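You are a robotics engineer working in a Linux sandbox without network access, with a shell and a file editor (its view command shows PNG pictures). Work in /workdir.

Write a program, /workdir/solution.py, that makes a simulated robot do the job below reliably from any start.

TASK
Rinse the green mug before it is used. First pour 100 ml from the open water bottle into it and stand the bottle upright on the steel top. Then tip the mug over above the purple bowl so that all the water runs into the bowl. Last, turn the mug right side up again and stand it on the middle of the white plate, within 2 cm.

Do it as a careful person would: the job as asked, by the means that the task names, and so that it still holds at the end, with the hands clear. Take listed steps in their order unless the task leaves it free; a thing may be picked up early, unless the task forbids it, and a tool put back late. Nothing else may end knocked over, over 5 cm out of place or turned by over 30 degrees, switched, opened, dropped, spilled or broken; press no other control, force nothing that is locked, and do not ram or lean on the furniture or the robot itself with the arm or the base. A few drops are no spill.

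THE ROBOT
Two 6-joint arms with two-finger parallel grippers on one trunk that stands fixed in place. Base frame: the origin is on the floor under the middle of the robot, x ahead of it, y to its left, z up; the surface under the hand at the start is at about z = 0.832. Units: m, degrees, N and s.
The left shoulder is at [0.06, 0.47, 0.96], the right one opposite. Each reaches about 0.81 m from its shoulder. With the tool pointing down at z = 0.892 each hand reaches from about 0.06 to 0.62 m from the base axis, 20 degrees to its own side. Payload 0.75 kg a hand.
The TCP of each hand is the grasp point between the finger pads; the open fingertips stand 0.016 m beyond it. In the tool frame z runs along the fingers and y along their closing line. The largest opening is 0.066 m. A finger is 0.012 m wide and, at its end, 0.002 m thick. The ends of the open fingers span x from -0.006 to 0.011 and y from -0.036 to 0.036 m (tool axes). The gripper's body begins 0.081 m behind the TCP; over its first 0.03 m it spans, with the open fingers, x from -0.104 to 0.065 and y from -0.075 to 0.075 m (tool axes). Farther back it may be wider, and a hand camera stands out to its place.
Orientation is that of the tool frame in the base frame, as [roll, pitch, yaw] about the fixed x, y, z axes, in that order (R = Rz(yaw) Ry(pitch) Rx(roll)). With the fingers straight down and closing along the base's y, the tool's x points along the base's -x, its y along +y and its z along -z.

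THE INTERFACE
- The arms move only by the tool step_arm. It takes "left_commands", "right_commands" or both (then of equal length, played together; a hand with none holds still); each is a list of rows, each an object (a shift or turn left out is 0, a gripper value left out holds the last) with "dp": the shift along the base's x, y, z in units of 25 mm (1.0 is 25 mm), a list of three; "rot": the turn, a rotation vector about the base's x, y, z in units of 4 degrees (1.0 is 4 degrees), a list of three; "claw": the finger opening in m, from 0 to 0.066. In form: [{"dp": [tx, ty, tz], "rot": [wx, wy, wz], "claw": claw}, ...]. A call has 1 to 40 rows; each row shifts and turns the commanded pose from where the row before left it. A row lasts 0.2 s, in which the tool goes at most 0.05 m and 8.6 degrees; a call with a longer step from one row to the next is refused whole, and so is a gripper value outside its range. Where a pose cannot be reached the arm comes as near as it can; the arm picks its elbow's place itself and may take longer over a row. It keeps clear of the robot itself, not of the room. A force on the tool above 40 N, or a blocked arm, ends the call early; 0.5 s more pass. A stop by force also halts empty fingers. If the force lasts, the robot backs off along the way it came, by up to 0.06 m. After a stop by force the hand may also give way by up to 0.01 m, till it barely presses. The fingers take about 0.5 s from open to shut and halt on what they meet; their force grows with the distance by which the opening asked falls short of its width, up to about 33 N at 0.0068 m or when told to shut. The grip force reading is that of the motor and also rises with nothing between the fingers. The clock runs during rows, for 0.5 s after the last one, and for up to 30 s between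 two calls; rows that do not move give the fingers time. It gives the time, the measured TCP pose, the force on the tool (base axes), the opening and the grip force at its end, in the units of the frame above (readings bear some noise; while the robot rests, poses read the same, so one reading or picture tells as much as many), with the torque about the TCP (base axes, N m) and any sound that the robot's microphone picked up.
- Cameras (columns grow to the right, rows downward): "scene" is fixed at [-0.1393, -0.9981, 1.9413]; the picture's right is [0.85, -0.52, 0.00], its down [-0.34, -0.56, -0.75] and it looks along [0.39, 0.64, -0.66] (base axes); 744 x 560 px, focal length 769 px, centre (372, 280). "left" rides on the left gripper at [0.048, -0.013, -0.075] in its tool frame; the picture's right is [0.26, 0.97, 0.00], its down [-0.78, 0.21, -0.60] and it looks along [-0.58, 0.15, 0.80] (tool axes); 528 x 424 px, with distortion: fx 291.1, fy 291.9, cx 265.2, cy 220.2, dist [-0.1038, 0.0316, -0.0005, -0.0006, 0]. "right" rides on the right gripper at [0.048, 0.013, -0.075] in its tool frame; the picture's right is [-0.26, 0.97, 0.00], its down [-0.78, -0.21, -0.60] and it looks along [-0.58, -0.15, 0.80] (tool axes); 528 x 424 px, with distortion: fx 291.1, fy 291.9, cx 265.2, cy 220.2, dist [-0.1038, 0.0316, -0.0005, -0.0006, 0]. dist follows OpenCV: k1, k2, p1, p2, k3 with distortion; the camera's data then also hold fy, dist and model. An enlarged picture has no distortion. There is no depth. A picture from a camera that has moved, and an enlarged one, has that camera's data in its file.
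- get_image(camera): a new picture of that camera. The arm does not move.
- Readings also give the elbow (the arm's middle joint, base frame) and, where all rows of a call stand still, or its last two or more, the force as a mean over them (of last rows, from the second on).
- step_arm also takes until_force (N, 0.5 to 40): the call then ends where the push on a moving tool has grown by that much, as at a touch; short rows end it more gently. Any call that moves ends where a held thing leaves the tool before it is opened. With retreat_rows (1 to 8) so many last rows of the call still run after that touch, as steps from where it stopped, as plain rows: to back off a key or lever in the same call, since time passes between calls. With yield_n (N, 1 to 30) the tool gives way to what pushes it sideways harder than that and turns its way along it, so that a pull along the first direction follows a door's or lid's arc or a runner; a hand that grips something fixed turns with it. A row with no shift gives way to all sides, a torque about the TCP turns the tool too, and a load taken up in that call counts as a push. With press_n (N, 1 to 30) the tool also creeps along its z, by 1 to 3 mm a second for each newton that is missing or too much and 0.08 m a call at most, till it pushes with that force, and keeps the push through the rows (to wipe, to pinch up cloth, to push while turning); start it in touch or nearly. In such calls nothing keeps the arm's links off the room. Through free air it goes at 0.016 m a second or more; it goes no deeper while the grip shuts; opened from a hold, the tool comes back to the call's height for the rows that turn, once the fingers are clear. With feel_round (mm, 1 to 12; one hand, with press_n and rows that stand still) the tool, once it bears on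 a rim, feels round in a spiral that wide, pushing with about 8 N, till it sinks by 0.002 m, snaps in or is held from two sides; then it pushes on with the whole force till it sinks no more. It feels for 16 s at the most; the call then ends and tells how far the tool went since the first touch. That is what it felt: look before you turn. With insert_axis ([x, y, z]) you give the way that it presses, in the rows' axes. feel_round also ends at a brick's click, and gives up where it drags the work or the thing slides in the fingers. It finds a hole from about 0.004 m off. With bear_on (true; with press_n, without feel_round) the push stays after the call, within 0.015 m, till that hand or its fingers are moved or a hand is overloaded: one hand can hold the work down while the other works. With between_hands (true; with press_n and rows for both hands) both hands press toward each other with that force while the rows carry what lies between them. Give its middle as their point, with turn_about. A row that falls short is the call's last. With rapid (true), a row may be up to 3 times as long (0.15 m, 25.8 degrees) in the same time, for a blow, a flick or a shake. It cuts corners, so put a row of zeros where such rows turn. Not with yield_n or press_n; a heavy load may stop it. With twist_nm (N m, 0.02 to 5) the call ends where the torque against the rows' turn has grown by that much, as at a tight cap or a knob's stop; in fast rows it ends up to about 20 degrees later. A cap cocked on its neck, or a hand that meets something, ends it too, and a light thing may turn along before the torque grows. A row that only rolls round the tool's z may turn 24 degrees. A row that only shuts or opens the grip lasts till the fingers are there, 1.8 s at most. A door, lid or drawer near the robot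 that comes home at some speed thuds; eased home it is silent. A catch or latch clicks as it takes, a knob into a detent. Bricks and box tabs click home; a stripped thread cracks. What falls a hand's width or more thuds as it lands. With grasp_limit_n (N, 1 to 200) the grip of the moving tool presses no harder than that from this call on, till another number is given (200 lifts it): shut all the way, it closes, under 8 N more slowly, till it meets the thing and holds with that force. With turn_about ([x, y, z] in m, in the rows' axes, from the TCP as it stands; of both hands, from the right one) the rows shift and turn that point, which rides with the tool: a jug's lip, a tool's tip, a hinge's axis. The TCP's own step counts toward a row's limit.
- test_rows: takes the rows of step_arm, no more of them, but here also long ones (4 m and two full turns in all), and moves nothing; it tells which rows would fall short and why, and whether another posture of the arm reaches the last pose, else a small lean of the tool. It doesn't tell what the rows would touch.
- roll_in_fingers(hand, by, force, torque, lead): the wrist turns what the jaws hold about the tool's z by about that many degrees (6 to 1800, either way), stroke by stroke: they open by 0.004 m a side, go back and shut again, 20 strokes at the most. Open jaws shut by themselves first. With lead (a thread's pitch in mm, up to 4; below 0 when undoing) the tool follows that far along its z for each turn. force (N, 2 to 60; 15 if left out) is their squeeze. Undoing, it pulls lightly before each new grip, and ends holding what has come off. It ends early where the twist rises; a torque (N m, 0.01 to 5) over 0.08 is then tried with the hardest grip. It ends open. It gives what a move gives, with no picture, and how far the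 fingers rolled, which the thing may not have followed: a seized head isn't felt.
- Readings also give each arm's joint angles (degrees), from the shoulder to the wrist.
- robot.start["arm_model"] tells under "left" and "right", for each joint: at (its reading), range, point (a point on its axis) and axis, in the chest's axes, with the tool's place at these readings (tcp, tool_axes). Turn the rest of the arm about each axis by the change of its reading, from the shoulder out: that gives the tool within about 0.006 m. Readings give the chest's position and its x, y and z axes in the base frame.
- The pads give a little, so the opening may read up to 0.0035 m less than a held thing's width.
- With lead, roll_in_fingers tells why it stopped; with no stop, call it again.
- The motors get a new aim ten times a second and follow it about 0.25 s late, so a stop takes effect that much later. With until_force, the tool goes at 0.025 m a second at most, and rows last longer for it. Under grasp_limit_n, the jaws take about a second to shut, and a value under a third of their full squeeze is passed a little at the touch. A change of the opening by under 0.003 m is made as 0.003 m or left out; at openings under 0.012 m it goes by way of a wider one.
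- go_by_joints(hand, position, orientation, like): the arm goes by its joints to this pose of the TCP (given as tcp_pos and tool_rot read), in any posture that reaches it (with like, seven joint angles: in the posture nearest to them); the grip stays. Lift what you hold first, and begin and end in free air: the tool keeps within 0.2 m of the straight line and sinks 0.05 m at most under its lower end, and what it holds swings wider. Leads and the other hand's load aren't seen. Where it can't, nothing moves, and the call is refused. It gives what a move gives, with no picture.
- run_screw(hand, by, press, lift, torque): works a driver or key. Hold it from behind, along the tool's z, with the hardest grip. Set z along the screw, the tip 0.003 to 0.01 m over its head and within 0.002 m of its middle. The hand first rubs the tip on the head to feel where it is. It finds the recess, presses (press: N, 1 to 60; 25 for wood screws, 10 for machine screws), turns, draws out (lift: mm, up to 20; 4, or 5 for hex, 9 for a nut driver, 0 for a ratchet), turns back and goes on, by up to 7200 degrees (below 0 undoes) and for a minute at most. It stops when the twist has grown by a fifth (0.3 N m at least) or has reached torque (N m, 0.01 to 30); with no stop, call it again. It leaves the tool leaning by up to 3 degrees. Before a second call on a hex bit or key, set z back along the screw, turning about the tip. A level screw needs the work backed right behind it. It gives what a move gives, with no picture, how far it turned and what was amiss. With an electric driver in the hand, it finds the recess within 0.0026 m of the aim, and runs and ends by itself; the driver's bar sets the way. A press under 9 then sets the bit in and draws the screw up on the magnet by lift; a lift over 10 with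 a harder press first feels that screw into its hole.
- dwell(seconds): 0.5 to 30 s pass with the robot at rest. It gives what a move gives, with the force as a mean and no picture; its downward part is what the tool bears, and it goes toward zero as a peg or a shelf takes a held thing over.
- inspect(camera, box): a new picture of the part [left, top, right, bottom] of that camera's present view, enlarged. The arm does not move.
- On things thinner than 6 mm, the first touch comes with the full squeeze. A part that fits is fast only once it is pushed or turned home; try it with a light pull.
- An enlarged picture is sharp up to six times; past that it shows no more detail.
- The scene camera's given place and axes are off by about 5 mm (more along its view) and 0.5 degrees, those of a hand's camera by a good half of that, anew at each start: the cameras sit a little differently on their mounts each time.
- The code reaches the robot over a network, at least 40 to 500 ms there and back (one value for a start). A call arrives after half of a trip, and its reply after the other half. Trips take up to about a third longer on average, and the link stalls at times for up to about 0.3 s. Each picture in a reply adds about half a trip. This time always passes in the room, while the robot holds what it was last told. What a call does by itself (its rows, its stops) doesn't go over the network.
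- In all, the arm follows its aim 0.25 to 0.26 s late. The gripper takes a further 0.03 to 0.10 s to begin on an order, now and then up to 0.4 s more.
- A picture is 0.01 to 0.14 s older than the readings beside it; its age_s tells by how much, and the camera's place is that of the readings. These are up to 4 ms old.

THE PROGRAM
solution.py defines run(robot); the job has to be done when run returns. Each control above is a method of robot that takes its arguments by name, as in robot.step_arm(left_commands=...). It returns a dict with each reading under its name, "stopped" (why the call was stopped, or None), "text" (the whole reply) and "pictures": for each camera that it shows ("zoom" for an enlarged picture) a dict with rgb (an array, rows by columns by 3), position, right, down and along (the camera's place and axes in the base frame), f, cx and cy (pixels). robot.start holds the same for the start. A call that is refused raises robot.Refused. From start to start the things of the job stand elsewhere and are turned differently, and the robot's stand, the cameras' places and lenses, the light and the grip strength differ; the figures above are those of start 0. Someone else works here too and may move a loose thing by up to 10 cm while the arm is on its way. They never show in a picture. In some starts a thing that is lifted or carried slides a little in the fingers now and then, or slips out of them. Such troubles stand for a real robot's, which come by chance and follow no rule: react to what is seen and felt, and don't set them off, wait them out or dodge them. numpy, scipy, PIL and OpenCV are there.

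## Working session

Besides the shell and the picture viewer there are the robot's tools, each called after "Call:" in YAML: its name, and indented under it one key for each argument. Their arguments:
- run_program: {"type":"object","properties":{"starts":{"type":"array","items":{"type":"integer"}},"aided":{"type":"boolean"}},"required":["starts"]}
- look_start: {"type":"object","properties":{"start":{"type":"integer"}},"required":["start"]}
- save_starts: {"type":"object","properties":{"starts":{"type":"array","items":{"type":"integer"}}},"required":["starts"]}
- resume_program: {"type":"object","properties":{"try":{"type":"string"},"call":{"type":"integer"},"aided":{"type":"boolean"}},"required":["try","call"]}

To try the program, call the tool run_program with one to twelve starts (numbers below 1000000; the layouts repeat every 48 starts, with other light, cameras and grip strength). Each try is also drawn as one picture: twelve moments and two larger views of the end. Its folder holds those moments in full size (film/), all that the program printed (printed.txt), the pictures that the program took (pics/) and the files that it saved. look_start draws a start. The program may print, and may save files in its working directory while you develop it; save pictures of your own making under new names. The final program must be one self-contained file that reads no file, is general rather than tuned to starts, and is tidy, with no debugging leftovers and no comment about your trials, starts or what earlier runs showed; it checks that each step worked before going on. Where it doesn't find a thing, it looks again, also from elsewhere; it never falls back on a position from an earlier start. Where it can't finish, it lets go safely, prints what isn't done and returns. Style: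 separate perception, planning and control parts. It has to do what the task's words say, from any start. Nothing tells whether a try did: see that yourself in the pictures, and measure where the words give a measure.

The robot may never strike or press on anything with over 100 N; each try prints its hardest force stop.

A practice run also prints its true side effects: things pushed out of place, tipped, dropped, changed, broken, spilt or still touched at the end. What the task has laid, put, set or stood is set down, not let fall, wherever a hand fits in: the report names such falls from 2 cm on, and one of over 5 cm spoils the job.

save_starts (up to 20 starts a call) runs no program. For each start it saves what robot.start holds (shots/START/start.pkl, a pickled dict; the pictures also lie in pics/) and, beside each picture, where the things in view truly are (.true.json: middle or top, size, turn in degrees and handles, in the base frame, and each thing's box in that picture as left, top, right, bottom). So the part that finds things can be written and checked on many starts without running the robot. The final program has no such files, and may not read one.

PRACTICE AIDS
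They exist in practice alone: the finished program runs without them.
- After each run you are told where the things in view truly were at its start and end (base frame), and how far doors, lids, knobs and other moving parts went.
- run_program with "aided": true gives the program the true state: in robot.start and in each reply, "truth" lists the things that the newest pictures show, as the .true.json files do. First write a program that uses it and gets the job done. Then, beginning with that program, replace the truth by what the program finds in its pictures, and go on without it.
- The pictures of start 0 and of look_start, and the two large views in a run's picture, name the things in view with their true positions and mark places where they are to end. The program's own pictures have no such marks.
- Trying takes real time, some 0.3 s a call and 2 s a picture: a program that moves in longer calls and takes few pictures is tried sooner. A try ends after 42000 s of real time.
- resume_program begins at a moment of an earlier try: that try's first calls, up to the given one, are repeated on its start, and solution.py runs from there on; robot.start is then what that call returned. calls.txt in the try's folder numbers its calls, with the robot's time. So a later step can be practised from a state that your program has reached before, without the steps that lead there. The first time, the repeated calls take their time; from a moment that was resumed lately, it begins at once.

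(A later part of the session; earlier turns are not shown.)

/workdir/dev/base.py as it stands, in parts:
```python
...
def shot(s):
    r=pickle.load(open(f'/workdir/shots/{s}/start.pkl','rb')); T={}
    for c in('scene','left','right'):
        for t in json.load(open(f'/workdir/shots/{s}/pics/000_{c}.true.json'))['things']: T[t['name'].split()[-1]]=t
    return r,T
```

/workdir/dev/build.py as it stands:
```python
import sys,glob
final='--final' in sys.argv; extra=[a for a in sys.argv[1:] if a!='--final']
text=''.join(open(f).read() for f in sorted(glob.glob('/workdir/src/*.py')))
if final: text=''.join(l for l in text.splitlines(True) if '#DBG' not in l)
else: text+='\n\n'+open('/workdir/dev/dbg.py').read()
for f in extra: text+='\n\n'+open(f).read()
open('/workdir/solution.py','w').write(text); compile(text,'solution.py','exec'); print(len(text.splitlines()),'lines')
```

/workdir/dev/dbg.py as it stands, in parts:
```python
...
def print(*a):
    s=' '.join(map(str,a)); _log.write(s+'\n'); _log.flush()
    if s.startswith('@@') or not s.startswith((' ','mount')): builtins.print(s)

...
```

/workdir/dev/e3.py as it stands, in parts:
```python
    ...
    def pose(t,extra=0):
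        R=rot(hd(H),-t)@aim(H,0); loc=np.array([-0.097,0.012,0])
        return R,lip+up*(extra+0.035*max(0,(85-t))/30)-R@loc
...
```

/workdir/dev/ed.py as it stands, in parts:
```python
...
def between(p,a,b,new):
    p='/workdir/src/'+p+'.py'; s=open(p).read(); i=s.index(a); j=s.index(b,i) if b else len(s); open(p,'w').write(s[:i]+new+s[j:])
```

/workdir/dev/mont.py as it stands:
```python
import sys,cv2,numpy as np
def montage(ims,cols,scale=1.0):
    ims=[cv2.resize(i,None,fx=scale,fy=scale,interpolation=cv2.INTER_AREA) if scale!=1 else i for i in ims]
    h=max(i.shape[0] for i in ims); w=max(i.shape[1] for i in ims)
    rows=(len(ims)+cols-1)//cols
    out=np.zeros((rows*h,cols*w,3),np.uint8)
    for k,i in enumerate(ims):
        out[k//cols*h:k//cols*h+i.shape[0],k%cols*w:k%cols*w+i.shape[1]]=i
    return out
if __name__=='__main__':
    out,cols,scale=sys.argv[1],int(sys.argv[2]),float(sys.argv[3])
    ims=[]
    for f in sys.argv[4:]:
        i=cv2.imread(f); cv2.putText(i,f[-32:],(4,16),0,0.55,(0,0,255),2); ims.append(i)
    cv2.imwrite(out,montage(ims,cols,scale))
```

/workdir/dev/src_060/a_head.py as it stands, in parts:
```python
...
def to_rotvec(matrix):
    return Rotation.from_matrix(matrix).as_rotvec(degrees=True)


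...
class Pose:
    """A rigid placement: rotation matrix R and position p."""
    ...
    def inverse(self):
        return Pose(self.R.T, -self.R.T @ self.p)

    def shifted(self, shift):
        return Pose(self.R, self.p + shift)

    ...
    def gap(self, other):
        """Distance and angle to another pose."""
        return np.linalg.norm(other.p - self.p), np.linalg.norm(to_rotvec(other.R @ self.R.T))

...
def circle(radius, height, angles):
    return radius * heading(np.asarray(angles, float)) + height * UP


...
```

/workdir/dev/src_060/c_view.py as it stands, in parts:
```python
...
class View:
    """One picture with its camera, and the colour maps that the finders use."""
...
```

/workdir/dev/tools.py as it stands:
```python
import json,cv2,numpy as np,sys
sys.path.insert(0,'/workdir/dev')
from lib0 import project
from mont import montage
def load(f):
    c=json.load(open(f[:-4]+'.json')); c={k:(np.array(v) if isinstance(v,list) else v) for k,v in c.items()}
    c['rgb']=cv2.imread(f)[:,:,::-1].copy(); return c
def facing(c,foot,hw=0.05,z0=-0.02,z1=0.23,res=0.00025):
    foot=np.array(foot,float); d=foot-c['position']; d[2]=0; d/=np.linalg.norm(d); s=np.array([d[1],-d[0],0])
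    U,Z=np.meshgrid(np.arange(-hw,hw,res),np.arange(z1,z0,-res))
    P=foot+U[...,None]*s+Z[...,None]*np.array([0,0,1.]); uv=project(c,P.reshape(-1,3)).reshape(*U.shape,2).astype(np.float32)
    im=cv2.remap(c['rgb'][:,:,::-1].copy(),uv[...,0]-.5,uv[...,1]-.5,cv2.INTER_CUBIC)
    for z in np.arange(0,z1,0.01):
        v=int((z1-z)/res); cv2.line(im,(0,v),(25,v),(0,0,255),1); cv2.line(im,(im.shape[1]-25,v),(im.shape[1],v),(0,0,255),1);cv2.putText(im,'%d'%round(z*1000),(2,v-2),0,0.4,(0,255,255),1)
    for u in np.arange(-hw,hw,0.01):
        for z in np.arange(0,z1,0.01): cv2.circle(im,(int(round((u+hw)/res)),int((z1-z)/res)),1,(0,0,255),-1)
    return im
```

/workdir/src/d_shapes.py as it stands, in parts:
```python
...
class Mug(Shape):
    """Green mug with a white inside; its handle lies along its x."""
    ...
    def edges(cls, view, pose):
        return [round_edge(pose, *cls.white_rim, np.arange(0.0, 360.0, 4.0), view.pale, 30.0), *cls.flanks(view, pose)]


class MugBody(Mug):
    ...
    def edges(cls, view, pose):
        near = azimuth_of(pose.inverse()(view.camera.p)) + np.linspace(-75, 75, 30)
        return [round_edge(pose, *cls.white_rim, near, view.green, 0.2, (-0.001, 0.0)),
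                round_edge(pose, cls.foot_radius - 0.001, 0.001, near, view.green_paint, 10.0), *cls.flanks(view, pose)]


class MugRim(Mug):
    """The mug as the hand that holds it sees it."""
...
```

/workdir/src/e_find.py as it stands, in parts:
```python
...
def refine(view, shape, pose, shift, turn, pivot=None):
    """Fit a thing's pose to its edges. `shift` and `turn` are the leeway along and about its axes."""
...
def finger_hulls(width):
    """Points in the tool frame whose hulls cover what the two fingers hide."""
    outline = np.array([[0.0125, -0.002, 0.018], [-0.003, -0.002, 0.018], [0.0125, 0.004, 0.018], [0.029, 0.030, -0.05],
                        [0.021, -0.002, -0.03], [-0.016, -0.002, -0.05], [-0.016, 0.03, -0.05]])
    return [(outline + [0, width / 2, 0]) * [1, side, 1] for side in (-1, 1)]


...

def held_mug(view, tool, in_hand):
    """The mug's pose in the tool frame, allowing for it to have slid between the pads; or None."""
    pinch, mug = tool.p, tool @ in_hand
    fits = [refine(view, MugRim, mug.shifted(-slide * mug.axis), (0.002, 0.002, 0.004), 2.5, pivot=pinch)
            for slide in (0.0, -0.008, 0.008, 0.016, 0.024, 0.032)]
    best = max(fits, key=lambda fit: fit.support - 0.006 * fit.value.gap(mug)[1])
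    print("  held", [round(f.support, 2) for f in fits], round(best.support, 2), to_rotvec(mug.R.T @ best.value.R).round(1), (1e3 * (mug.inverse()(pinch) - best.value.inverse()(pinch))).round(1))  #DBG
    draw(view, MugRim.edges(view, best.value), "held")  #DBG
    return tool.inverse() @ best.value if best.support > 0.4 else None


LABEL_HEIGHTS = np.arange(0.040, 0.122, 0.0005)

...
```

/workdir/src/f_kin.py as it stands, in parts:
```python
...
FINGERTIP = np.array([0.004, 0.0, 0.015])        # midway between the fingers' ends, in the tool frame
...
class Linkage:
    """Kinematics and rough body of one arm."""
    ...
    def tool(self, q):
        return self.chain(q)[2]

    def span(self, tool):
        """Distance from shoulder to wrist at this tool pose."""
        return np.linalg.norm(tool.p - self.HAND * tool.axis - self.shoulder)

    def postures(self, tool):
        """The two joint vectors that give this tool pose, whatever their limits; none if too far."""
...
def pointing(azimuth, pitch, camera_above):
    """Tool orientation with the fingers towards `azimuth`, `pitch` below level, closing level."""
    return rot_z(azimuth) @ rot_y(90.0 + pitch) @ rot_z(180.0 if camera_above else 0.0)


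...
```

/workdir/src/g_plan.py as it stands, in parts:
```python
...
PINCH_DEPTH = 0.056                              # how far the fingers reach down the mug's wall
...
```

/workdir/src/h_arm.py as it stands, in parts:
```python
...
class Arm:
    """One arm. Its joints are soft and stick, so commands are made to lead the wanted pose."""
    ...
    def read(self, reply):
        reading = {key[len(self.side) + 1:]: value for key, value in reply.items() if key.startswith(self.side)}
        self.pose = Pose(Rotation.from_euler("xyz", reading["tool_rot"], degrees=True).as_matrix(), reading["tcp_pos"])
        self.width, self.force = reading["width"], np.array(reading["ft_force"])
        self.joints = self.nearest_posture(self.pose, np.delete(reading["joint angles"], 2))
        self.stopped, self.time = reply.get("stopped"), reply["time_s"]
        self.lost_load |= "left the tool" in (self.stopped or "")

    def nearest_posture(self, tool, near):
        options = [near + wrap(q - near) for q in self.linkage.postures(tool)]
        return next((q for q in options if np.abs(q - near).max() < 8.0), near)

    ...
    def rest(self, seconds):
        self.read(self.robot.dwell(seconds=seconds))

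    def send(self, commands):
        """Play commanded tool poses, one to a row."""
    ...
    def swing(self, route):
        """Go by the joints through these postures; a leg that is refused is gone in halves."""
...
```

```bash
cd /workdir; cat dev/base.py dev/ed.py dev/t3.py dev/t10.py; grep -n "stopp" runs/061_start14/calls.txt | cut -c1-300; head -c 1500 runs/061_start14/calls.txt; ls runs/061_start14/pics | head; cat runs/061_start14/pics/$(ls runs/061_start14/pics | grep left.json | sed -n 3p)
```

```text
import sys,pickle,json,glob,time,os; sys.path.insert(0,'/workdir/dev')
for f in sorted(glob.glob('/workdir/src/*.py')): exec(compile(open(f).read(),f,'exec'))
from tools import load,montage,facing
np.set_printoptions(precision=3,suppress=True,linewidth=200)
def shot(s):
    r=pickle.load(open(f'/workdir/shots/{s}/start.pkl','rb')); T={}
    for c in('scene','left','right'):
        for t in json.load(open(f'/workdir/shots/{s}/pics/000_{c}.true.json'))['things']: T[t['name'].split()[-1]]=t
    return r,T
def sub(p,old,new):
    p='/workdir/src/'+p+'.py'; s=open(p).read(); assert s.count(old)==1,(p,s.count(old),old[:60]); open(p,'w').write(s.replace(old,new))
def between(p,a,b,new):
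    p='/workdir/src/'+p+'.py'; s=open(p).read(); i=s.index(a); j=s.index(b,i) if b else len(s); open(p,'w').write(s[:i]+new+s[j:])
exec(open('/workdir/dev/base.py').read())
import builtins
L=Linkage('left');R=Linkage('right'); log=[]
def fg(o,w,ample=.95):
    n=0; best=(-1,None); t=time.time()
    for x in o:
        n+=1; best=max(best,x,key=lambda p:p[0])
        if best[0]>=ample: break
    log.append('%s %.2f/%d'%(w,best[0],n)); return best[1]
def things_of(s):
    r,T=shot(s); th={Mug:standing(np.array(T['mug']['centre'])+[0,.019,0],-90),Bowl:standing(T['bowl']['centre']),Plate:standing(T['plate']['centre']),Bottle:standing(T['bottle']['centre'])}
    if 'lid' in T: th[Lid]=standing(T['lid']['centre'])
    return th
def gs(g): return '%d/%d'%(azimuth_of(g.p),wrap(g.yaw-azimuth_of(g.p)))
if __name__=='__main__':
  for s in eval(sys.argv[1]):
    t=time.time(); th=things_of(s); HOME=np.array([60.1,24.5,33,0,123,60.1]); room=Room(th,R.balls(HOME)); log.clear()
    g=fg(filling_options(L,R,room),'place')
    if g is None: print(s,log); continue
    mv=fg(mug_move_options(L,room,th[Mug],g),'move'); th[Mug]=g; room=Room(th,R.balls(HOME))
    w=fg(watch_options(L,room),'watch'); b=fg(bottle_options(R,Room(th,L.balls(w))),'bot'); p=fg(pour_options(R,Room(th,L.balls(w))),'pour'); ri=fg(rinse_options(L,room,g),'rinse',.5); x=''
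    if ri:
        ap=mug_approach(L,g,ri[1]); _,way=fg(tip_options(L,room,ap,ri[1],ri[0]),'tip',.6); q=try_path(L,room.without(Mug),ap+way,ri[0]).postures[-1]
        sd=fg(set_down_options(L,room,q,ri[1],th[Plate](.009*UP),.06),'set'); x=sd and 'lean %d'%(180-sd[0][-1].tilt)
    print(s,g.p,round(level_distance(g.p,L.shoulder),2),mv and (gs(mv[1]),mv[2]),ri and gs(ri[1]),x,*[l for l in log if float(l.split()[1].split('/')[0])<.95],'%.0fs'%(time.time()-t))
exec(open('/workdir/dev/t3.py').read().split("if __name__")[0])
for s in eval(sys.argv[1]):
    th=things_of(s); room=Room(th).without(Mug)
    for g in list(wall_grasps(L,standing(th[Mug].p,-120)))[:int(sys.argv[2])]:
        P,off=tip_path(L,room,g); lip=g.inverse()(circle(Mug.radius,Mug.height,azimuth_of(g.p)+180))
        print(s,gs(g),'off',round(off,3),'span',round(L.span_at(P[0]),3),P[0].round(),'lever',round(max(map(L.lever,P)),3))
        print('   ',*['%d:%d/%d/%d'%(t,q[1],*(1e3*((L.tool(q)(lip)-th[Bowl]([0,0,.095]))@rot_z(bearing(L,th[Bowl].p)))[[0,2]])) for t,q in zip(TIP_TILTS,P)])
1 0.2 s get_image
2 0.6 s inspect
3 0.9 s get_image
4 1.4 s inspect
5 1.7 s get_image
6 2.2 s inspect
7 2.5 s get_image
8 2.9 s inspect
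9 3.2 s get_image
10 6.4 s go_by_joints
11 6.6 s get_image
12 7.0 s inspect
13 7.3 s inspect
14 16.3 s go_by_joints
15 16.5 s get_image
16 16.9 s inspect
17 18.8 s step_arm
18 19.0 s get_image
19 19.3 s inspect
20 22.1 s step_arm
21 24.3 s step_arm
22 25.8 s step_arm
23 26.0 s get_image
24 26.3 s get_image
25 29.0 s step_arm
26 29.2 s get_image
27 29.5 s get_image
28 29.8 s get_image
29 30.2 s inspect
30 30.6 s get_image
31 30.9 s inspect
32 34.2 s step_arm
33 34.4 s get_image
34 34.7 s get_image
35 36.1 s step_arm
36 36.3 s get_image
37 37.5 s step_arm
38 38.4 s step_arm
39 39.3 s step_arm
40 40.2 s step_arm
41 41.1 s step_arm
42 42.0 s step_arm
43 43.0 s step_arm
44 43.9 s step_arm
45 44.8 s step_arm
46 45.7 s step_arm
47 46.6 s step_arm
48 47.5 s step_arm
49 48.4 s step_arm
50 49.4 s step_arm
51 50.3 s step_arm
52 50.5 s get_image
53 53.7 s step_arm
54 57.1 s step_arm
55 57.3 s get_image
56 57.5 s get_image
57 57.9 s inspect
58 58.3 s get_image
59 58.7 s inspect
60 61.3 s go_by_joints
61 61.6 s get_image
62 62.0 s inspect
63 63.8 s step_arm
64 64.0 s get_image
65 64.4 s inspect
66 67.2 s step_arm
67 69.5 s step_arm
68 71.0 s step_arm
69 71.2 s get_image
70 71.5 s get_image
71 73.3 s step_arm
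72 73.5 s get_image
73 73.8 s get_image
74 74.2 s get_image
75 74.6 s inspect
76 83.0 s step_arm
77 83.2 s get_image
78 86.1 s go_by_joints
79 90.0 s 000_left.json
000_left.png
000_right.json
000_right.png
000_scene.json
000_scene.png
001_scene.json
001_scene.png
002_zoom.json
002_zoom.png
{"position": [0.1975, 0.2814, 1.0886], "right": [0.8535, 0.521, 0.004], "down": [0.4175, -0.6884, 0.593], "along": [0.3118, -0.5045, -0.8051], "f": 291.1, "cx": 265.2, "cy": 220.2, "fy": 291.9, "dist": [-0.1038, 0.0316, -0.0005, -0.0006, 0], "model": "radial", "age_s": 0.025}
```

```bash
cd /workdir; cp -r src dev/src_061; cat >> dev/dbg.py <<'E'
def torques(arm,reply=None):
    L=arm.linkage; q=arm.joints; T=L.tool(q); out=[]
    for j in range(6):
        d=np.zeros(6); d[j]=0.01; U=L.tool(q+d); h=np.radians(0.01)
        out.append((arm.force@(U.p-T.p)+arm.torque@np.radians(to_rotvec(U.R@T.R.T)))/h)
    return np.array(out)
E
python3 - <<'E'
import sys; sys.path.insert(0,'dev'); from ed import *
sub('h_arm','''        self.joints = self.nearest_posture(self.pose, np.delete''','''        self.torque = np.array(reading["ft_torque"])  #DBG
        self.joints = self.nearest_posture(self.pose, np.delete''')
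E
cat > dev/p16.py <<'E'
def run(robot):
    a=Arm(robot,'left'); L=a.linkage
    for q0 in ([20.,10,70,0,80,0],[20.,20,45,0,90,0]):
        q0=np.array(q0); a.swing([q0]); cmd=q0.copy()
        for j,seq in ((1,[1,1,1,1,-1,-1,-1,-1,-1,-1,-1,1,1]),(2,[-.5]*4+[.5]*8+[-.5]*3)):
            out=[]
            for d in seq:
                cmd[j]+=d; a.send([L.tool(cmd)])
                if a.stopped: cmd=a.joints.copy(); out.append('STOP')
                out.append('%.2f:%.2f/%.1f'%(a.joints[j]-q0[j],a.lead[j],torques(a)[j]))
            print('@@',j,*out)
        a.rest(3); print('@@ rest',torques(a).round(1),a.joints-q0)
E
python3 dev/build.py dev/p16.py
```

```text
2185 lines
```

Call:
run_program:
  starts: [14,21,42]
  aided: true

```text
start 14: the program ran to its end; ended at 62 s after 60 calls; force stops 0; side effects: none; picture: runs/062_start14/film.png
truly, at the start (base frame, m): sparkling water bottle middle [0.32, -0.253, 0.938], turned 71.0 degrees; mug middle [0.257, 0.195, 0.879], turned -90.0 degrees; steel draining top top [0.54, -0.01, 0.832], turned -90.0 degrees; purple mixing bowl middle [0.736, 0.156, 0.879], turned 22.0 degrees; dinner plate middle [0.413, -0.035, 0.844], turned -179.0 degrees; lid middle [0.48, -0.25, 0.838], turned -90.0 degrees
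truly, at the end (base frame, m): sparkling water bottle middle [0.32, -0.253, 0.938], turned 71.0 degrees; mug middle [0.257, 0.195, 0.879], turned -90.0 degrees; steel draining top top [0.54, -0.01, 0.832], turned -90.0 degrees; purple mixing bowl middle [0.736, 0.156, 0.879], turned 22.0 degrees; dinner plate middle [0.413, -0.035, 0.844], turned -179.0 degrees; lid middle [0.48, -0.25, 0.838], turned -90.0 degrees
@@ 1 1.19:-0.19/-1.0 1.96:0.04/-2.3 3.13:-0.13/-1.3 4.33:-0.33/0.7 4.38:-1.38/-1.1 4.36:-2.36/3.8 3.40:-2.40/1.9 2.15:-2.15/0.9 1.12:-2.12/0.5 -0.11:-1.89/-0.9 -0.74:-2.26/1.4 -0.95:-1.05/-1.5 -1.00:0.00/-1.4
@@ 2 0.19:-0.69/5.4 -0.43:-0.57/5.0 -0.88:-0.62/-0.5 -1.05:-0.95/4.2 -1.10:-0.40/-2.9 -0.89:-0.11/-2.5 -0.46:-0.04/-2.7 -0.08:0.08/-2.5 0.54:-0.04/-2.5 0.93:0.07/-2.2 1.48:0.02/-2.4 2.08:-0.08/-2.5 2.22:-0.72/-0.4 1.36:-0.36/5.2 0.83:-0.33/4.9
@@ rest [-0.3  0.2  2.3 -0.1  1.9 -0. ] [-0.0481 -0.5366  0.8171 -0.0175  0.3196  0.0519]
@@ 1 1.21:-0.21/-1.6 1.99:0.01/-2.2 3.19:-0.19/-0.2 3.96:0.04/0.2 4.43:-1.43/3.7 4.42:-2.42/-2.4 3.60:-2.60/2.2 2.69:-2.69/-0.7 1.42:-2.42/1.4 0.45:-2.45/-0.6 -0.50:-2.50/3.0 -0.45:-1.55/-2.2 -0.55:-0.45/-2.0
@@ 2 -0.32:-0.18/2.2 -0.54:-0.46/2.3 -0.77:-0.73/5.5 -1.30:-0.70/5.7 -0.70:-0.80/4.7 -0.58:-0.42/2.3 0.36:-0.86/-2.4 0.42:-0.42/-2.7 0.82:-0.32/3.7 1.70:-0.70/-3.7 1.66:-0.16/3.7 2.40:-0.40/-3.5 2.21:-0.71/-1.0 1.44:-0.44/5.7 1.23:-0.73/4.5
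@@ rest [ 0.2  2.4  4.3  0.1  3.4 -0. ] [-0.0251 -0.3217  1.2347 -0.0303  0.187   0.0683]

start 21: the program ran to its end; ended at 54 s after 60 calls; force stops 0; side effects: none; picture: runs/062_start21/film.png
truly, at the start (base frame, m): sparkling water bottle middle [0.258, -0.261, 0.938], turned -75.0 degrees; mug middle [0.282, 0.256, 0.879], turned -90.0 degrees; steel draining top top [0.54, -0.01, 0.832], turned -90.0 degrees; purple mixing bowl middle [0.689, 0.278, 0.879], turned 7.0 degrees; dinner plate middle [0.462, -0.029, 0.844], turned -88.0 degrees; lid middle [0.48, -0.25, 0.838], turned -90.0 degrees
truly, at the end (base frame, m): sparkling water bottle middle [0.258, -0.261, 0.938], turned -75.0 degrees; mug middle [0.282, 0.256, 0.879], turned -90.0 degrees; steel draining top top [0.54, -0.01, 0.832], turned -90.0 degrees; purple mixing bowl middle [0.689, 0.278, 0.879], turned 7.0 degrees; dinner plate middle [0.462, -0.029, 0.844], turned -88.0 degrees; lid middle [0.48, -0.25, 0.838], turned -90.0 degrees
@@ 1 0.99:0.01/-0.1 2.05:-0.05/0.3 3.07:-0.07/-0.3 4.21:-0.21/2.6 4.24:-1.24/1.5 4.27:-2.27/2.5 3.39:-2.39/2.0 2.52:-2.52/4.5 1.46:-2.46/3.8 0.28:-2.28/1.2 -0.69:-2.31/2.1 -0.66:-1.34/-0.7 -0.63:-0.37/-1.1
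@@ 2 0.31:-0.81/6.6 -0.10:-0.90/6.7 -0.91:-0.59/5.8 -1.05:-0.95/6.3 -1.24:-0.26/-3.9 -0.88:-0.12/-2.9 -0.71:0.21/-2.7 -0.01:0.01/-2.8 0.42:0.08/-4.0 1.05:-0.05/-3.6 1.38:0.12/-3.6 1.96:0.04/-3.8 1.97:-0.47/-0.7 1.89:-0.89/6.3 1.58:-1.08/4.5
@@ rest [ 0.3  1.3  4.   0.1  2.9 -0. ] [ 0.01   -0.5264  1.5419 -0.1735  0.1843 -0.0556]
@@ 1 1.23:-0.23/1.7 2.14:-0.14/1.0 3.11:-0.11/-1.3 4.11:-0.11/0.5 4.49:-1.49/-2.4 4.14:-2.14/-2.4 3.39:-2.39/1.0 3.18:-3.18/4.8 1.81:-2.81/2.5 0.40:-2.40/-1.4 -0.76:-2.24/-3.2 -0.95:-1.05/1.6 -0.91:-0.09/-3.1
@@ 2 -0.05:-0.45/7.7 -0.28:-0.72/4.2 -0.39:-1.11/6.9 -1.49:-0.51/7.9 -0.94:-0.56/-1.1 -0.70:-0.30/-4.6 -0.01:-0.49/-5.1 0.02:-0.02/-2.3 0.49:0.01/-3.9 1.24:-0.24/0.5 1.66:-0.16/-2.2 2.13:-0.13/-4.0 2.08:-0.58/0.1 1.82:-0.82/7.3 1.10:-0.60/6.5
@@ rest [-0.3  3.   5.3 -0.1  4.  -0.1] [-0.0301 -0.4596  1.1047 -0.0471  0.3548 -0.1191]

start 42: the program ran to its end; ended at 69 s after 60 calls; force stops 0; side effects: none; picture: runs/062_start42/film.png
truly, at the start (base frame, m): sparkling water bottle middle [0.372, -0.23, 0.938], turned -100.0 degrees; mug middle [0.308, 0.177, 0.879], turned -90.0 degrees; steel draining top top [0.54, -0.01, 0.832], turned -90.0 degrees; purple mixing bowl middle [0.531, 0.279, 0.879], turned 122.0 degrees; dinner plate middle [0.341, -0.03, 0.844], turned -90.0 degrees; lid middle [0.48, -0.25, 0.838], turned -90.0 degrees
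truly, at the end (base frame, m): sparkling water bottle middle [0.372, -0.23, 0.938], turned -100.0 degrees; mug middle [0.308, 0.177, 0.879], turned -90.0 degrees; steel draining top top [0.54, -0.01, 0.832], turned -90.0 degrees; purple mixing bowl middle [0.531, 0.279, 0.879], turned 122.0 degrees; dinner plate middle [0.341, -0.03, 0.844], turned -90.0 degrees; lid middle [0.48, -0.25, 0.838], turned -90.0 degrees
@@ 1 0.99:0.01/-0.1 1.81:0.19/-0.7 3.13:-0.13/0.4 3.92:0.08/-2.2 3.94:-0.94/-0.1 3.95:-1.95/2.3 3.56:-2.56/3.1 2.31:-2.31/1.2 1.23:-2.23/1.1 0.09:-2.09/-0.1 -0.95:-2.05/-1.1 -0.95:-1.05/-0.8 -0.97:-0.03/0.0
@@ 2 0.09:-0.59/3.6 -0.40:-0.60/5.0 -1.02:-0.48/5.1 -1.48:-0.52/5.2 -1.60:0.10/1.1 -1.06:0.06/0.6 -0.53:0.03/0.4 -0.33:0.33/-2.0 0.40:0.10/-2.3 0.99:0.01/-2.7 1.42:0.08/1.5 1.95:0.05/-2.4 2.00:-0.50/0.5 1.39:-0.39/5.7 0.96:-0.46/4.2
@@ rest [ 0.4  1.   3.7  0.   2.8 -0. ] [-0.031  -0.4601  0.9583  0.0437  0.3018 -0.1311]
@@ 1 1.09:-0.09/1.3 2.42:-0.42/3.1 2.92:0.08/-2.6 4.16:-0.16/-0.2 4.24:-1.24/2.0 4.19:-2.19/1.5 3.48:-2.48/-0.1 2.67:-2.67/3.9 1.34:-2.34/-1.2 0.53:-2.53/0.8 -0.44:-2.56/3.3 -0.46:-1.54/-2.7 -0.45:-0.55/-1.7
@@ 2 0.36:-0.86/2.0 0.12:-1.12/0.5 -0.84:-0.66/-1.8 -0.98:-1.02/5.2 -0.37:-1.13/2.3 -0.80:-0.20/6.4 0.17:-0.67/-3.8 0.34:-0.34/2.8 0.61:-0.11/-1.4 1.05:-0.05/-0.5 1.23:0.27/-1.5 2.26:-0.26/-3.7 2.13:-0.63/1.2 1.82:-0.82/5.6 1.46:-0.96/4.1
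@@ rest [ 0.   0.7  1.1 -0.   1.  -0. ] [ 0.0249 -0.4968  1.4564 -0.2101  0.0405  0.0226]
```

```bash
cd /workdir; cat dev/tools.py | head -30; cat > dev/t12.py <<'E'
exec(open('/workdir/dev/base.py').read())
def draw(*a): pass
def tool_view(run,png):
    s=int(run.split('start')[1]); r,_=shot(s)
    class RB: start=r
    if run not in C: C[run]=Arm(RB,'left')
    a=C[run]; pic=dict(r['pictures']['left']); pic['rgb']=load(png)['rgb']
    return View(pic,Pose(p=a.camera.mount_error)@a.pose.inverse(),finger_hulls(0.004))
C={}
def nominal(side):
    R=pointing(side,90.,True); return Pose(R,circle(0.0365,Mug.height-PINCH_DEPTH,0.)-R@FINGERTIP).inverse()
if __name__=='__main__':
  for run in sys.argv[1:]:
    L=[]
    for png in sorted(glob.glob(f'runs/{run}/pics/*_left.png')):
        im=cv2.imread(png)
        if im[250:330,190:235].mean()<60 and im[230:300,295:320].mean()<60: L.append(png)
    print(run,len(L),[os.path.basename(p)[:3] for p in L])
E
python3 dev/t12.py 061_start{13,14,21,23,28,29,42} | grep -v mount; for s in 13 14 21 23 28 29 42; do echo $s $(grep -c "  held" runs/061_start$s/log.txt) $(grep "@@ took" runs/061_start$s/log.txt | cut -d' ' -f3,4 | tr '\n' ';'); ls runs/061_start$s/pics | wc -l; done
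```

```text
import json,cv2,numpy as np,sys
sys.path.insert(0,'/workdir/dev')
from lib0 import project
from mont import montage
def load(f):
    c=json.load(open(f[:-4]+'.json')); c={k:(np.array(v) if isinstance(v,list) else v) for k,v in c.items()}
    c['rgb']=cv2.imread(f)[:,:,::-1].copy(); return c
def facing(c,foot,hw=0.05,z0=-0.02,z1=0.23,res=0.00025):
    foot=np.array(foot,float); d=foot-c['position']; d[2]=0; d/=np.linalg.norm(d); s=np.array([d[1],-d[0],0])
    U,Z=np.meshgrid(np.arange(-hw,hw,res),np.arange(z1,z0,-res))
    P=foot+U[...,None]*s+Z[...,None]*np.array([0,0,1.]); uv=project(c,P.reshape(-1,3)).reshape(*U.shape,2).astype(np.float32)
    im=cv2.remap(c['rgb'][:,:,::-1].copy(),uv[...,0]-.5,uv[...,1]-.5,cv2.INTER_CUBIC)
    for z in np.arange(0,z1,0.01):
        v=int((z1-z)/res); cv2.line(im,(0,v),(25,v),(0,0,255),1); cv2.line(im,(im.shape[1]-25,v),(im.shape[1],v),(0,0,255),1);cv2.putText(im,'%d'%round(z*1000),(2,v-2),0,0.4,(0,255,255),1)
    for u in np.arange(-hw,hw,0.01):
        for z in np.arange(0,z1,0.01): cv2.circle(im,(int(round((u+hw)/res)),int((z1-z)/res)),1,(0,0,255),-1)
    return im
061_start13 34 ['025', '026', '029', '030', '038', '039', '046', '048', '060', '061', '086', '087', '090', '091', '096', '098', '103', '106', '122', '125', '126', '128', '137', '170', '171', '173', '174', '178', '181', '195', '197', '198', '201', '219']
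061_start14 36 ['025', '026', '029', '030', '036', '037', '040', '058', '078', '079', '081', '082', '087', '091', '102', '105', '107', '114', '127', '131', '132', '135', '139', '181', '185', '191', '194', '205', '208', '213', '216', '233', '235', '236', '238', '258']
061_start21 40 ['025', '026', '029', '030', '036', '037', '039', '058', '077', '078', '081', '082', '087', '090', '096', '099', '104', '107', '109', '116', '122', '128', '129', '135', '139', '146', '151', '166', '167', '207', '208', '211', '212', '217', '218', '231', '233', '234', '236', '246']
061_start23 43 ['025', '026', '029', '030', '038', '039', '045', '052', '062', '063', '093', '094', '096', '097', '102', '106', '111', '114', '131', '135', '136', '138', '145', '182', '183', '186', '187', '191', '195', '200', '203', '208', '211', '216', '219', '224', '227', '232', '245', '247', '248', '250', '268']
061_start28 34 ['030', '031', '034', '035', '042', '043', '045', '057', '073', '082', '085', '086', '092', '096', '101', '104', '109', '112', '114', '120', '126', '132', '133', '139', '141', '151', '152', '195', '201', '202', '209', '212', '222', '224']
061_start29 21 ['029', '030', '032', '033', '039', '040', '043', '061', '115', '116', '119', '120', '125', '129', '134', '137', '151', '155', '156', '158', '175']
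061_start42 37 ['025', '026', '029', '030', '081', '084', '086', '091', '095', '107', '110', '128', '131', '132', '134', '151', '184', '185', '187', '188', '192', '196', '204', '207', '215', '218', '220', '226', '232', '239', '240', '246', '250', '257', '263', '269', '270']
13 15 -81 96;-82 96;-101 96;
246
14 17 -69 -96;-153 96;-106 96;
294
21 17 -81 96;-81 96;-129 96;
256
23 19 -81 96;-82 96;-139 96;
316
28 15 -104 -96;-82 96;162 96;
260
29 9 -81 96;-77 96;
182
42 18 -81 96;-81 96;-94 96;
312
```

```bash
cd /workdir; python3 - <<'E'
import sys; sys.path.insert(0,'dev'); from ed import *
between('e_find','def held_mug','LABEL_HEIGHTS =','''def gripped_rim(view, tool, in_hand):
    """How the mug's rim shows, in the tool frame, when it has just been gripped."""
    return tool.inverse() @ refine(view, MugRim, tool @ in_hand, (0.0015, 0.0015, 0.003), 2.0, pivot=tool.p).value


def mug_slide(view, tool, rim):
    """The motion, in the tool frame, that the mug has made between the pads since its rim showed so; or None."""
    mug = tool @ rim
    fits = [refine(view, MugRim, mug.shifted(-slide * mug.axis), (0.0005, 0.0005, 0.03), 1.0, pivot=tool.p)
            for slide in (0.0, 0.008, 0.018, 0.032)]
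    best = max(fits, key=lambda fit: fit.support - 8.0 * fit.value.gap(mug)[0] - 0.02 * fit.value.gap(mug)[1])
    print("  held", [round(f.support, 2) for f in fits], round(best.support, 2), to_rotvec(mug.R.T @ best.value.R).round(1), (1e3 * (mug.inverse()(tool.p) - best.value.inverse()(tool.p))).round(1))  #DBG
    draw(view, MugRim.edges(view, best.value), "held")  #DBG
    return tool.inverse() @ best.value @ rim.inverse() if best.support > 0.35 else None


''')
E
cat > dev/t13.py <<'E'
exec(open('/workdir/dev/t12.py').read().split("if __name__")[0])
G={13:[(25,61,96),(86,137,96),(170,219,96)],14:[(25,58,-96),(78,139,96),(181,258,96)],21:[(25,58,96),(77,167,96),(207,246,96)],23:[(25,63,96),(93,145,96),(182,268,96)],28:[(30,57,-96),(82,152,96),(195,224,96)],29:[(29,61,96),(115,175,96)],42:[(81,151,96),(184,270,96)]}
import builtins
def print(*a): pass
for s,gs in G.items():
  run='061_start%d'%s
  for a,b,side in gs:
    rim=None; out=[]; nom=nominal(np.sign(side)*90.)
    for png in sorted(glob.glob(f'runs/{run}/pics/*_left.png')):
        k=int(os.path.basename(png)[:3]); im=cv2.imread(png)
        if not(a<=k<=b and im[250:330,190:235].mean()<60 and im[230:300,295:320].mean()<60): continue
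        v=tool_view(run,png)
        if rim is None:
            rim=gripped_rim(v,Pose(),nom); out.append('ref%s%s'%(((rim@nom.inverse()).p*1e3).round().astype(int),to_rotvec(rim.R@nom.R.T).round().astype(int)))
        m=mug_slide(v,Pose(),rim); out.append('-' if m is None else '%.0f/%.0f'%(m.p[2]*1e3,m.gap(Pose())[1]))
    builtins.print(s,side,*out)
E
python3 dev/t13.py
```

```text
13 96 ref[0 1 0][1 0 0] 0/0 0/0 -2/0 -2/0 -0/1 -0/1 -0/1 -0/1 -3/5 -3/5
13 96 ref[0 1 0][ 1  0 -4] 0/0 0/0 -0/2 -1/2 -2/3 -2/2 -2/2 -2/3 -2/2 -1/2 -2/2 -1/2 -1/2
13 96 ref[0 1 1][ 1  0 -2] 0/0 0/0 -0/0 -0/0 -1/0 -1/1 -1/0 -1/0 -1/0 -1/0 -1/0
14 -96 ref[ 0 -1  2][-1  0  0] 0/0 0/0 -2/2 -2/2 -2/2 -2/2 -1/2 -3/6
14 96 ref[0 2 2][3 0 1] -0/0 -0/0 -2/0 -1/0 -4/0 -3/1 -3/1 -4/0 -4/0 -4/1 -7/1 -5/2 -5/2 -6/2 -7/1
14 96 ref[0 1 0][ 1  0 -2] -0/0 1/0 1/0 1/0 0/0 1/0 1/0 1/0 -1/0 -0/0 -0/0 -0/0 0/0
21 96 ref[0 1 1][ 1  0 -1] 1/0 1/0 -1/1 -1/1 -1/1 -0/1 -1/1 -0/4
21 96 ref[0 0 1][ 1  0 -2] 1/0 1/0 -1/1 -1/1 -1/1 0/2 0/2 0/2 0/2 0/2 0/2 1/2 -0/2 1/2 1/2 2/2 7/1 7/1 7/1 7/1 7/1
21 96 ref[0 0 0][ 1  0 -2] 0/0 0/0 7/2 7/2 6/3 6/3 6/3 7/3 6/3 7/3 7/3
23 96 ref[0 1 1][ 1  0 -1] -0/0 -0/0 -1/0 -1/0 -1/1 -1/1 -1/1 -1/1 -1/1 -1/1
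23 96 ref[0 1 2][ 1  0 -1] 1/0 1/0 1/0 0/0 -3/1 -3/0 -2/0 -2/0 -3/0 0/1 0/1 0/1 0/1
23 96 ref[0 1 1][ 1  0 -1] 0/0 0/0 -1/1 -1/0 -5/1 -5/1 -5/1 -5/1 -5/1 -4/1 -4/1 -5/1 -5/1 -4/1 -4/1 -5/1 -3/2 -3/2 -3/2 -3/2
28 -96 ref[0 0 1][-1  0  1] 0/0 0/0 32/2 32/2 32/3 32/3 32/3 33/2
28 96 ref[ 0  0 -1][ 0  1 -4] -0/0 -1/0 -1/0 -3/1 -1/0 -1/1 -1/1 -1/0 -2/1 -2/1 -1/0 -3/1 -1/1 -1/1 -1/1 -1/1 -1/1 -1/1
28 96 ref[0 1 1][ 1  0 -2] 0/0 1/0 1/0 1/0 0/0 0/0 -0/0
29 96 ref[ 0  0 -1][ 1  1 -4] -0/0 -0/0 -0/0 -0/0 1/0 1/0 1/0 1/0
29 96 ref[ 0  0 -1][ 1  1 -3] -0/0 -0/0 -0/0 -0/0 -1/1 0/1 -1/0 -0/1 -1/1 -1/1 -1/1 -1/1 1/2
42 96 ref[0 0 0][ 0  0 -3] 0/0 1/1 1/1 9/1 9/1 9/1 9/1 9/1 13/0 13/0 13/0 15/0
42 96 ref[0 1 1][1 0 0] 0/0 0/0 -0/0 0/0 0/3 -0/3 -0/3 -0/3 -1/3 6/2 6/2 10/2 6/2 12/2 12/1 12/2 12/2 11/1 11/2 11/2 11/2
```

```bash
cd /workdir; sed -n 64,84p runs/061_start14/log.txt | cut -c1-220; sed -n 84,112p runs/061_start14/calls.txt | tr '\n' ';' | cut -c1-2500; echo; cat runs/061_start0/log.txt | sed -n 12,40p | cut -c1-150
```

```text
  held [0.68, 0.61, 0.75, 0.79, 0.61, 0.07] 0.79 [-1.7 -1.2  1.9] [ 1.8  1.1 -9.6]
@@ tipped [-0.2  0.3  0.7  0.5 -0.4 -0.6] ('err rad/tan/z', [-10.0, -53.0, -0.0], 147, 'lever', 0.606)
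Trouble while trying to empty the mug into the bowl: the left arm was stopped: stopped in row 27 (left hand): the force on the tool passed its limit at 40 N (the readings are from after the stop); the commanded pose is n
Trouble while trying to turn the hand back: the left arm was stopped: stopped in row 5 (left hand): the force on the tool passed its limit at 40 N (the readings are from after the stop); the commanded pose is now the mea
  sight scene plate 0 0.95 1.0 fit [ 0.4261 -0.0431  0.8348] 0.4 1.0 0.8
  sight scene bowl 0 0.74 0.65 fit [0.7388 0.1249 0.8402] 0.2 0.64 1.0
  held [0.71, 0.64, 0.82, 0.71, 0.61, 0.39] 0.82 [-1.6 -1.8 -0.7] [ 1.8  0.5 -0.6]
    plan set the mug down -0.19
    track mug carry 147 err [8. 7. 8.] tilt 9 4 z 0.946 w 0.0038
  held [0.71, 0.68, 0.75, 0.68, 0.6, 0.5] 0.75 [-1.  -1.3  0.4] [ 0.6  0.3 -3.6]
    track mug hover 153 err [ 8.  7. 11.] tilt 10 6 z 0.925 w 0.0038
    touch left 29 3/-11.9(13) -13/-7.0(13) end [141.8   6.2 -13.5]
    track mug down 170 err [ 8.  6. 12.] tilt 12 7 z 0.882 w 0.0038
  sight scene bottle 0 0.56 0.61 fit [ 0.3311 -0.2595  0.8363] 0.2 0.89 4.7
  sight scene mug 0 0.88 0.72 fit [0.4781 0.2169 0.8436] 0.4 0.76 2.1
  sight scene plate 0 0.94 1.0 fit [ 0.4262 -0.0433  0.8351] 0.4 1.0 0.8
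  sight scene bowl 0 0.91 0.9 fit [0.7389 0.1247 0.8403] 0.2 0.88 0.9
    plan look at the mug 4.68
  sight left mug 0 0.74 1.0 fit [0.4511 0.2266 0.8329] 3.9 1.0 0.6
    handle score 0.98
  sight scene mug 0 0.89 0.68 fit [0.4781 0.2165 0.8438] 0.5 0.75 2.1
84 91.6 s inspect;85 91.9 s inspect;86 92.2 s inspect;87 92.5 s get_image;88 92.9 s inspect;89 93.2 s get_image;90 93.6 s inspect;91 94.0 s get_image;92 94.3 s get_image;93 97.7 s step_arm;94 97.9 s get_image;95 98.2 s get_image;96 98.6 s get_image;97 107.4 s step_arm;98 116.1 s step_arm;99 118.3 s step_arm;100 120.5 s dwell;101 120.7 s get_image;102 121.1 s get_image;103 127.2 s step_arm;104 128.9 s step_arm;105 130.2 s step_arm;106 133.0 s go_by_joints;107 133.2 s get_image;108 133.6 s inspect;109 133.9 s get_image;110 134.3 s inspect;111 138.9 s step_arm;112 140.1 s step_arm;

@@ relocate [0.2719 0.1183 0.832 ] 0.065
  sight left mug 0 0.84 1.0 fit [0.2436 0.117  0.8375] 1.8 1.0 0.3
  stage 0 off [ 8.7787 -5.1286 11.458 ] 2.3
    settled left [-0.1 -0.2 -1.6] 0.3 0 lead [-0.3 -0.3 -0.7  0.3 -0.3 -0.1]
  sight left mug 0 0.35 0.22 fit [0.2243 0.1467 0.8031] 1.8 0.14 13.1
  sight left mug 2 0.27 0.19 fit [0.2949 0.1018 0.8642] 1.5 0.37 2.8
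  sight left mug 1 0.31 0.01 fit [0.2133 0.0784 0.8532] 0.5 0.08 1.5
Trouble while trying to relocate: the mug is not where it was
  sight scene bottle 0 0.73 0.97 fit [ 0.4354 -0.4239  0.8355] 0.2 0.92 5.9
  sight scene mug 0 0.34 0.3 fit [ 0.4404 -0.427   0.8243] 0.3 0.21 7.3
  sight scene mug 2 0.29 0.18 fit [ 0.2904 -0.0044  0.8377] 0.1 0.07 7.7
  sight scene mug 1 0.33 0.09 fit [ 0.4631 -0.3293  0.8355] 0.0 0.09 14.8
    plan look around 2.03
  sight left mug 0 0.91 0.78 fit [0.3234 0.0622 0.8504] 1.5 0.99 0.6
  sight scene plate 0 0.87 0.79 fit [ 0.3606 -0.134   0.8347] 0.3 0.78 1.8
  sight scene bowl 0 0.92 0.92 fit [0.6508 0.1431 0.8446] 0.4 0.86 2.1
    plan look at the mug 3.51
  sight left mug 0 0.88 1.0 fit [0.3174 0.067  0.8365] 3.2 1.0 0.6
    handle score 0.85
    plan place the mug for filling 1.14
    plan move the mug 1.22
@@ relocate [0.319  0.1033 0.832 ] 0.065
Trouble while trying to relocate: the left arm has no free way
Not done: relocate; empty the mug into the bowl; stand the mug on the plate
```

```bash
cd /workdir; ls runs/061_start14/film; sed -n 111,122p runs/061_start14/calls.txt | tr '\n' ';'; python3 - <<'E'
exec(open('/workdir/dev/base.py').read())
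L=Linkage('left'); r,_=shot(14)
class RB: start=r
a=Arm(RB,'left'); M=a.camera.first.camera
for k in (78,87,102,107,114,127,131,132,135,139):
    v=View(load('runs/061_start14/pics/%03d_left.png'%k)); T=v.camera@M.inverse(); print(k,T.p,[q.round() for q in L.postures(T)])
E
```

```text
00_0s.png
01_16s.png
02_41s.png
03_69s.png
04_94s.png
05_133s.png
06_183s.png
07_202s.png
08_228s.png
09_235s.png
10_247s.png
11_287s.png
111 138.9 s step_arm;112 140.1 s step_arm;113 140.3 s get_image;114 141.4 s step_arm;115 147.3 s step_arm;116 147.5 s get_image;117 147.8 s get_image;118 153.1 s step_arm;119 153.2 s get_image;120 161.5 s step_arm;121 169.6 s step_arm;122 169.8 s get_image;mount [-2.252  1.572 -0.563] 0.8524513760128537
78 [0.29  0.219 0.889] [array([ 46.,   6., 117.,   3.,  58.,  13.]), array([  46.,    6.,  117., -177.,  -58., -167.])]
87 [0.525 0.233 1.034] [array([ 27.,  28.,  55.,  -0.,  88., -89.]), array([ 27.,  28.,  55., 180., -88.,  91.])]
102 [0.62  0.184 1.058] [array([ 27.,  41.,  33.,   1.,  76., -90.]), array([  27.,   41.,   33., -179.,  -76.,   90.])]
107 [0.694 0.144 1.031] [array([ 27.,  49.,  31.,  -0.,  51., -90.]), array([ 27.,  49.,  31., 180., -51.,  90.])]
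114 [0.66  0.168 1.196] [array([  27.,   54.,   49., -179.,   72.,   90.]), array([ 27.,  54.,  49.,   1., -72., -90.])]
127 [0.523 0.233 1.117] []
131 [0.379 0.224 0.963] [array([41.,  8., 99., -8., 69., 10.]), array([  41.,    8.,   99.,  172.,  -69., -170.])]
132 [0.379 0.224 0.962] [array([41.,  8., 99., -8., 69., 10.]), array([  41.,    8.,   99.,  172.,  -69., -170.])]
135 [0.378 0.226 0.943] [array([ 42.,   9., 101.,  -9.,  67.,  12.]), array([  42.,    9.,  101.,  171.,  -67., -168.])]
139 [0.383 0.226 0.9  ] [array([ 42.,  14., 104., -11.,  60.,  13.]), array([  42.,   14.,  104.,  169.,  -60., -167.])]
```

```bash
cd /workdir; python3 - <<'E'
exec(open('/workdir/dev/base.py').read())
L=Linkage('left'); r,_=shot(14)
class RB: start=r
a=Arm(RB,'left'); M=a.camera.first.camera
for f in sorted(glob.glob('runs/061_start14/pics/1[1-3]*_left.png')):
    v=View(load(f)); T=v.camera@M.inverse(); print(f[-12:],T.p,T.axis,round(L.span(T),4))
E
ls runs/061_start14/pics | grep png | sed -n 115,145p | tr '\n' ' '; python3 dev/mont.py /tmp/m121.jpg 2 1 runs/061_start14/film/05_133s.png runs/061_start14/pics/127_left.png
```

```text
mount [-2.252  1.572 -0.563] 0.8524513760128537
114_left.png [0.66  0.168 1.196] [ 0.456 -0.221  0.862] 0.5739
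127_left.png [0.523 0.233 1.117] [ 0.126 -0.065 -0.99 ] 0.6061
131_left.png [0.379 0.224 0.963] [ 0.136  0.052 -0.989] 0.437
132_left.png [0.379 0.224 0.962] [ 0.136  0.052 -0.989] 0.4369
135_left.png [0.378 0.226 0.943] [ 0.135  0.075 -0.988] 0.4289
139_left.png [0.383 0.226 0.9  ] [ 0.142  0.09  -0.986] 0.4175
199_zoom.png 200_zoom.png 201_scene.png 202_zoom.png 203_scene.png 204_zoom.png 205_left.png 206_scene.png 208_left.png 209_right.png 210_zoom.png 211_right.png 212_zoom.png 213_left.png 214_scene.png 216_left.png 217_right.png 218_zoom.png 219_right.png 220_zoom.png 221_scene.png 222_zoom.png 223_scene.png 224_zoom.png 229_scene.png 230_zoom.png 231_scene.png 232_zoom.png 233_left.png 235_left.png 236_left.png 
```

View /tmp/m121.jpg

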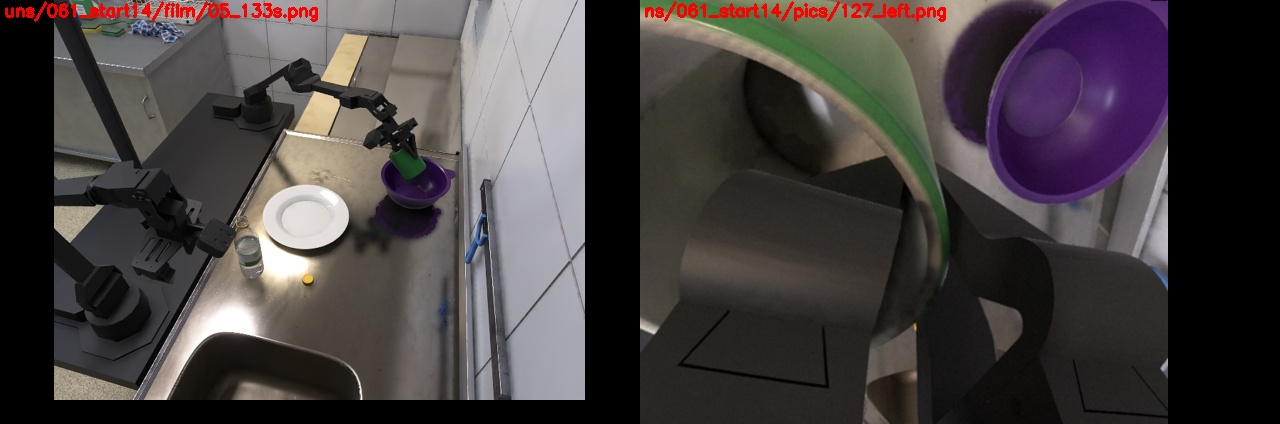

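```bash
cd /workdir; cat > solution.py <<'E'
def run(robot):
    print([l for l in robot.start['text'].split('\n') if not l.startswith(('right','chest'))], robot.start.get('stopped'))
    raise SystemExit
E
```

```text
(no output)
```

Call:
resume_program:
  try: "061_start14"
  call: 112
  aided: true

```text
start 14: the program ran to its end; ended at 140 s after 0 calls; force stops 2, the hardest at 40 N; side effects: mug is still touched; picture: runs/063_start14/film.png
truly, at the start (base frame, m): sparkling water bottle middle [0.32, -0.253, 0.938], turned 71.0 degrees; mug middle [0.257, 0.195, 0.879], turned -90.0 degrees; steel draining top top [0.54, -0.01, 0.832], turned -90.0 degrees; purple mixing bowl middle [0.736, 0.156, 0.879], turned 22.0 degrees; dinner plate middle [0.413, -0.035, 0.844], turned -179.0 degrees; lid middle [0.48, -0.25, 0.838], turned -90.0 degrees
truly, at the end (base frame, m): sparkling water bottle middle [0.32, -0.253, 0.938], turned 71.0 degrees; mug middle [0.486, 0.269, 1.102], turned 115.0 degrees; steel draining top top [0.54, -0.01, 0.832], turned -90.0 degrees; purple mixing bowl middle [0.736, 0.156, 0.879], turned 22.0 degrees; dinner plate middle [0.413, -0.035, 0.844], turned -179.0 degrees; lid middle [0.48, -0.25, 0.838], turned -90.0 degrees
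['time_s: 140.1', 'left_tcp_pos: [0.5226, 0.2334, 1.1167]', 'left_tool_rot: [171.8, -0.2, 62.8]', 'left_ft_force: [1.6, -0.5, -2.6]', 'left_ft_torque: [-0.3, -0.33, -0.1]', 'left_width: 0.0038', 'left_grip_force: 28.9', 'left_joint angles: [27.1, 42.3, 0.0, 12.5, -0.2, 117.0, -90.2]', 'left_elbow: [0.2788, 0.358, 1.1419]', 'left hand out of reach, approached as far as the arm can: row 2 (row 2: the arm is stretched; short by 0.019 m and 0.0 degrees)', "left joints allow a turn about the tool's z of: [80.0, -260.0]", 'stops so far: 2, the hardest at 40 N'] None
```

Call:
resume_program:
  try: "061_start14"
  call: 111
  aided: true

```text
start 14: the program ran to its end; ended at 139 s after 0 calls; force stops 2, the hardest at 40 N; side effects: mug is still touched; picture: runs/064_start14/film.png
truly, at the start (base frame, m): sparkling water bottle middle [0.32, -0.253, 0.938], turned 71.0 degrees; mug middle [0.257, 0.195, 0.879], turned -90.0 degrees; steel draining top top [0.54, -0.01, 0.832], turned -90.0 degrees; purple mixing bowl middle [0.736, 0.156, 0.879], turned 22.0 degrees; dinner plate middle [0.413, -0.035, 0.844], turned -179.0 degrees; lid middle [0.48, -0.25, 0.838], turned -90.0 degrees
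truly, at the end (base frame, m): sparkling water bottle middle [0.32, -0.253, 0.938], turned 71.0 degrees; mug middle [0.492, 0.266, 1.059], turned 114.0 degrees; steel draining top top [0.54, -0.01, 0.832], turned -90.0 degrees; purple mixing bowl middle [0.736, 0.156, 0.879], turned 22.0 degrees; dinner plate middle [0.413, -0.035, 0.844], turned -179.0 degrees; lid middle [0.48, -0.25, 0.838], turned -90.0 degrees
['time_s: 138.9', 'left_tcp_pos: [0.5286, 0.2297, 1.0666]', 'left_tool_rot: [177.6, -0.1, 62.7]', 'left_ft_force: [-7.7, 4.5, -10.6]', 'left_ft_torque: [-0.3, -0.35, -0.11]', 'left_width: 0.0038', 'left_grip_force: 28.9', 'left_joint angles: [27.2, 41.7, 0.0, 24.4, -0.1, 111.5, -90.3]', 'left_elbow: [0.2768, 0.359, 1.1439]', "left joints allow a turn about the tool's z of: [80.0, -260.0]", 'stops so far: 2, the hardest at 40 N'] None
```

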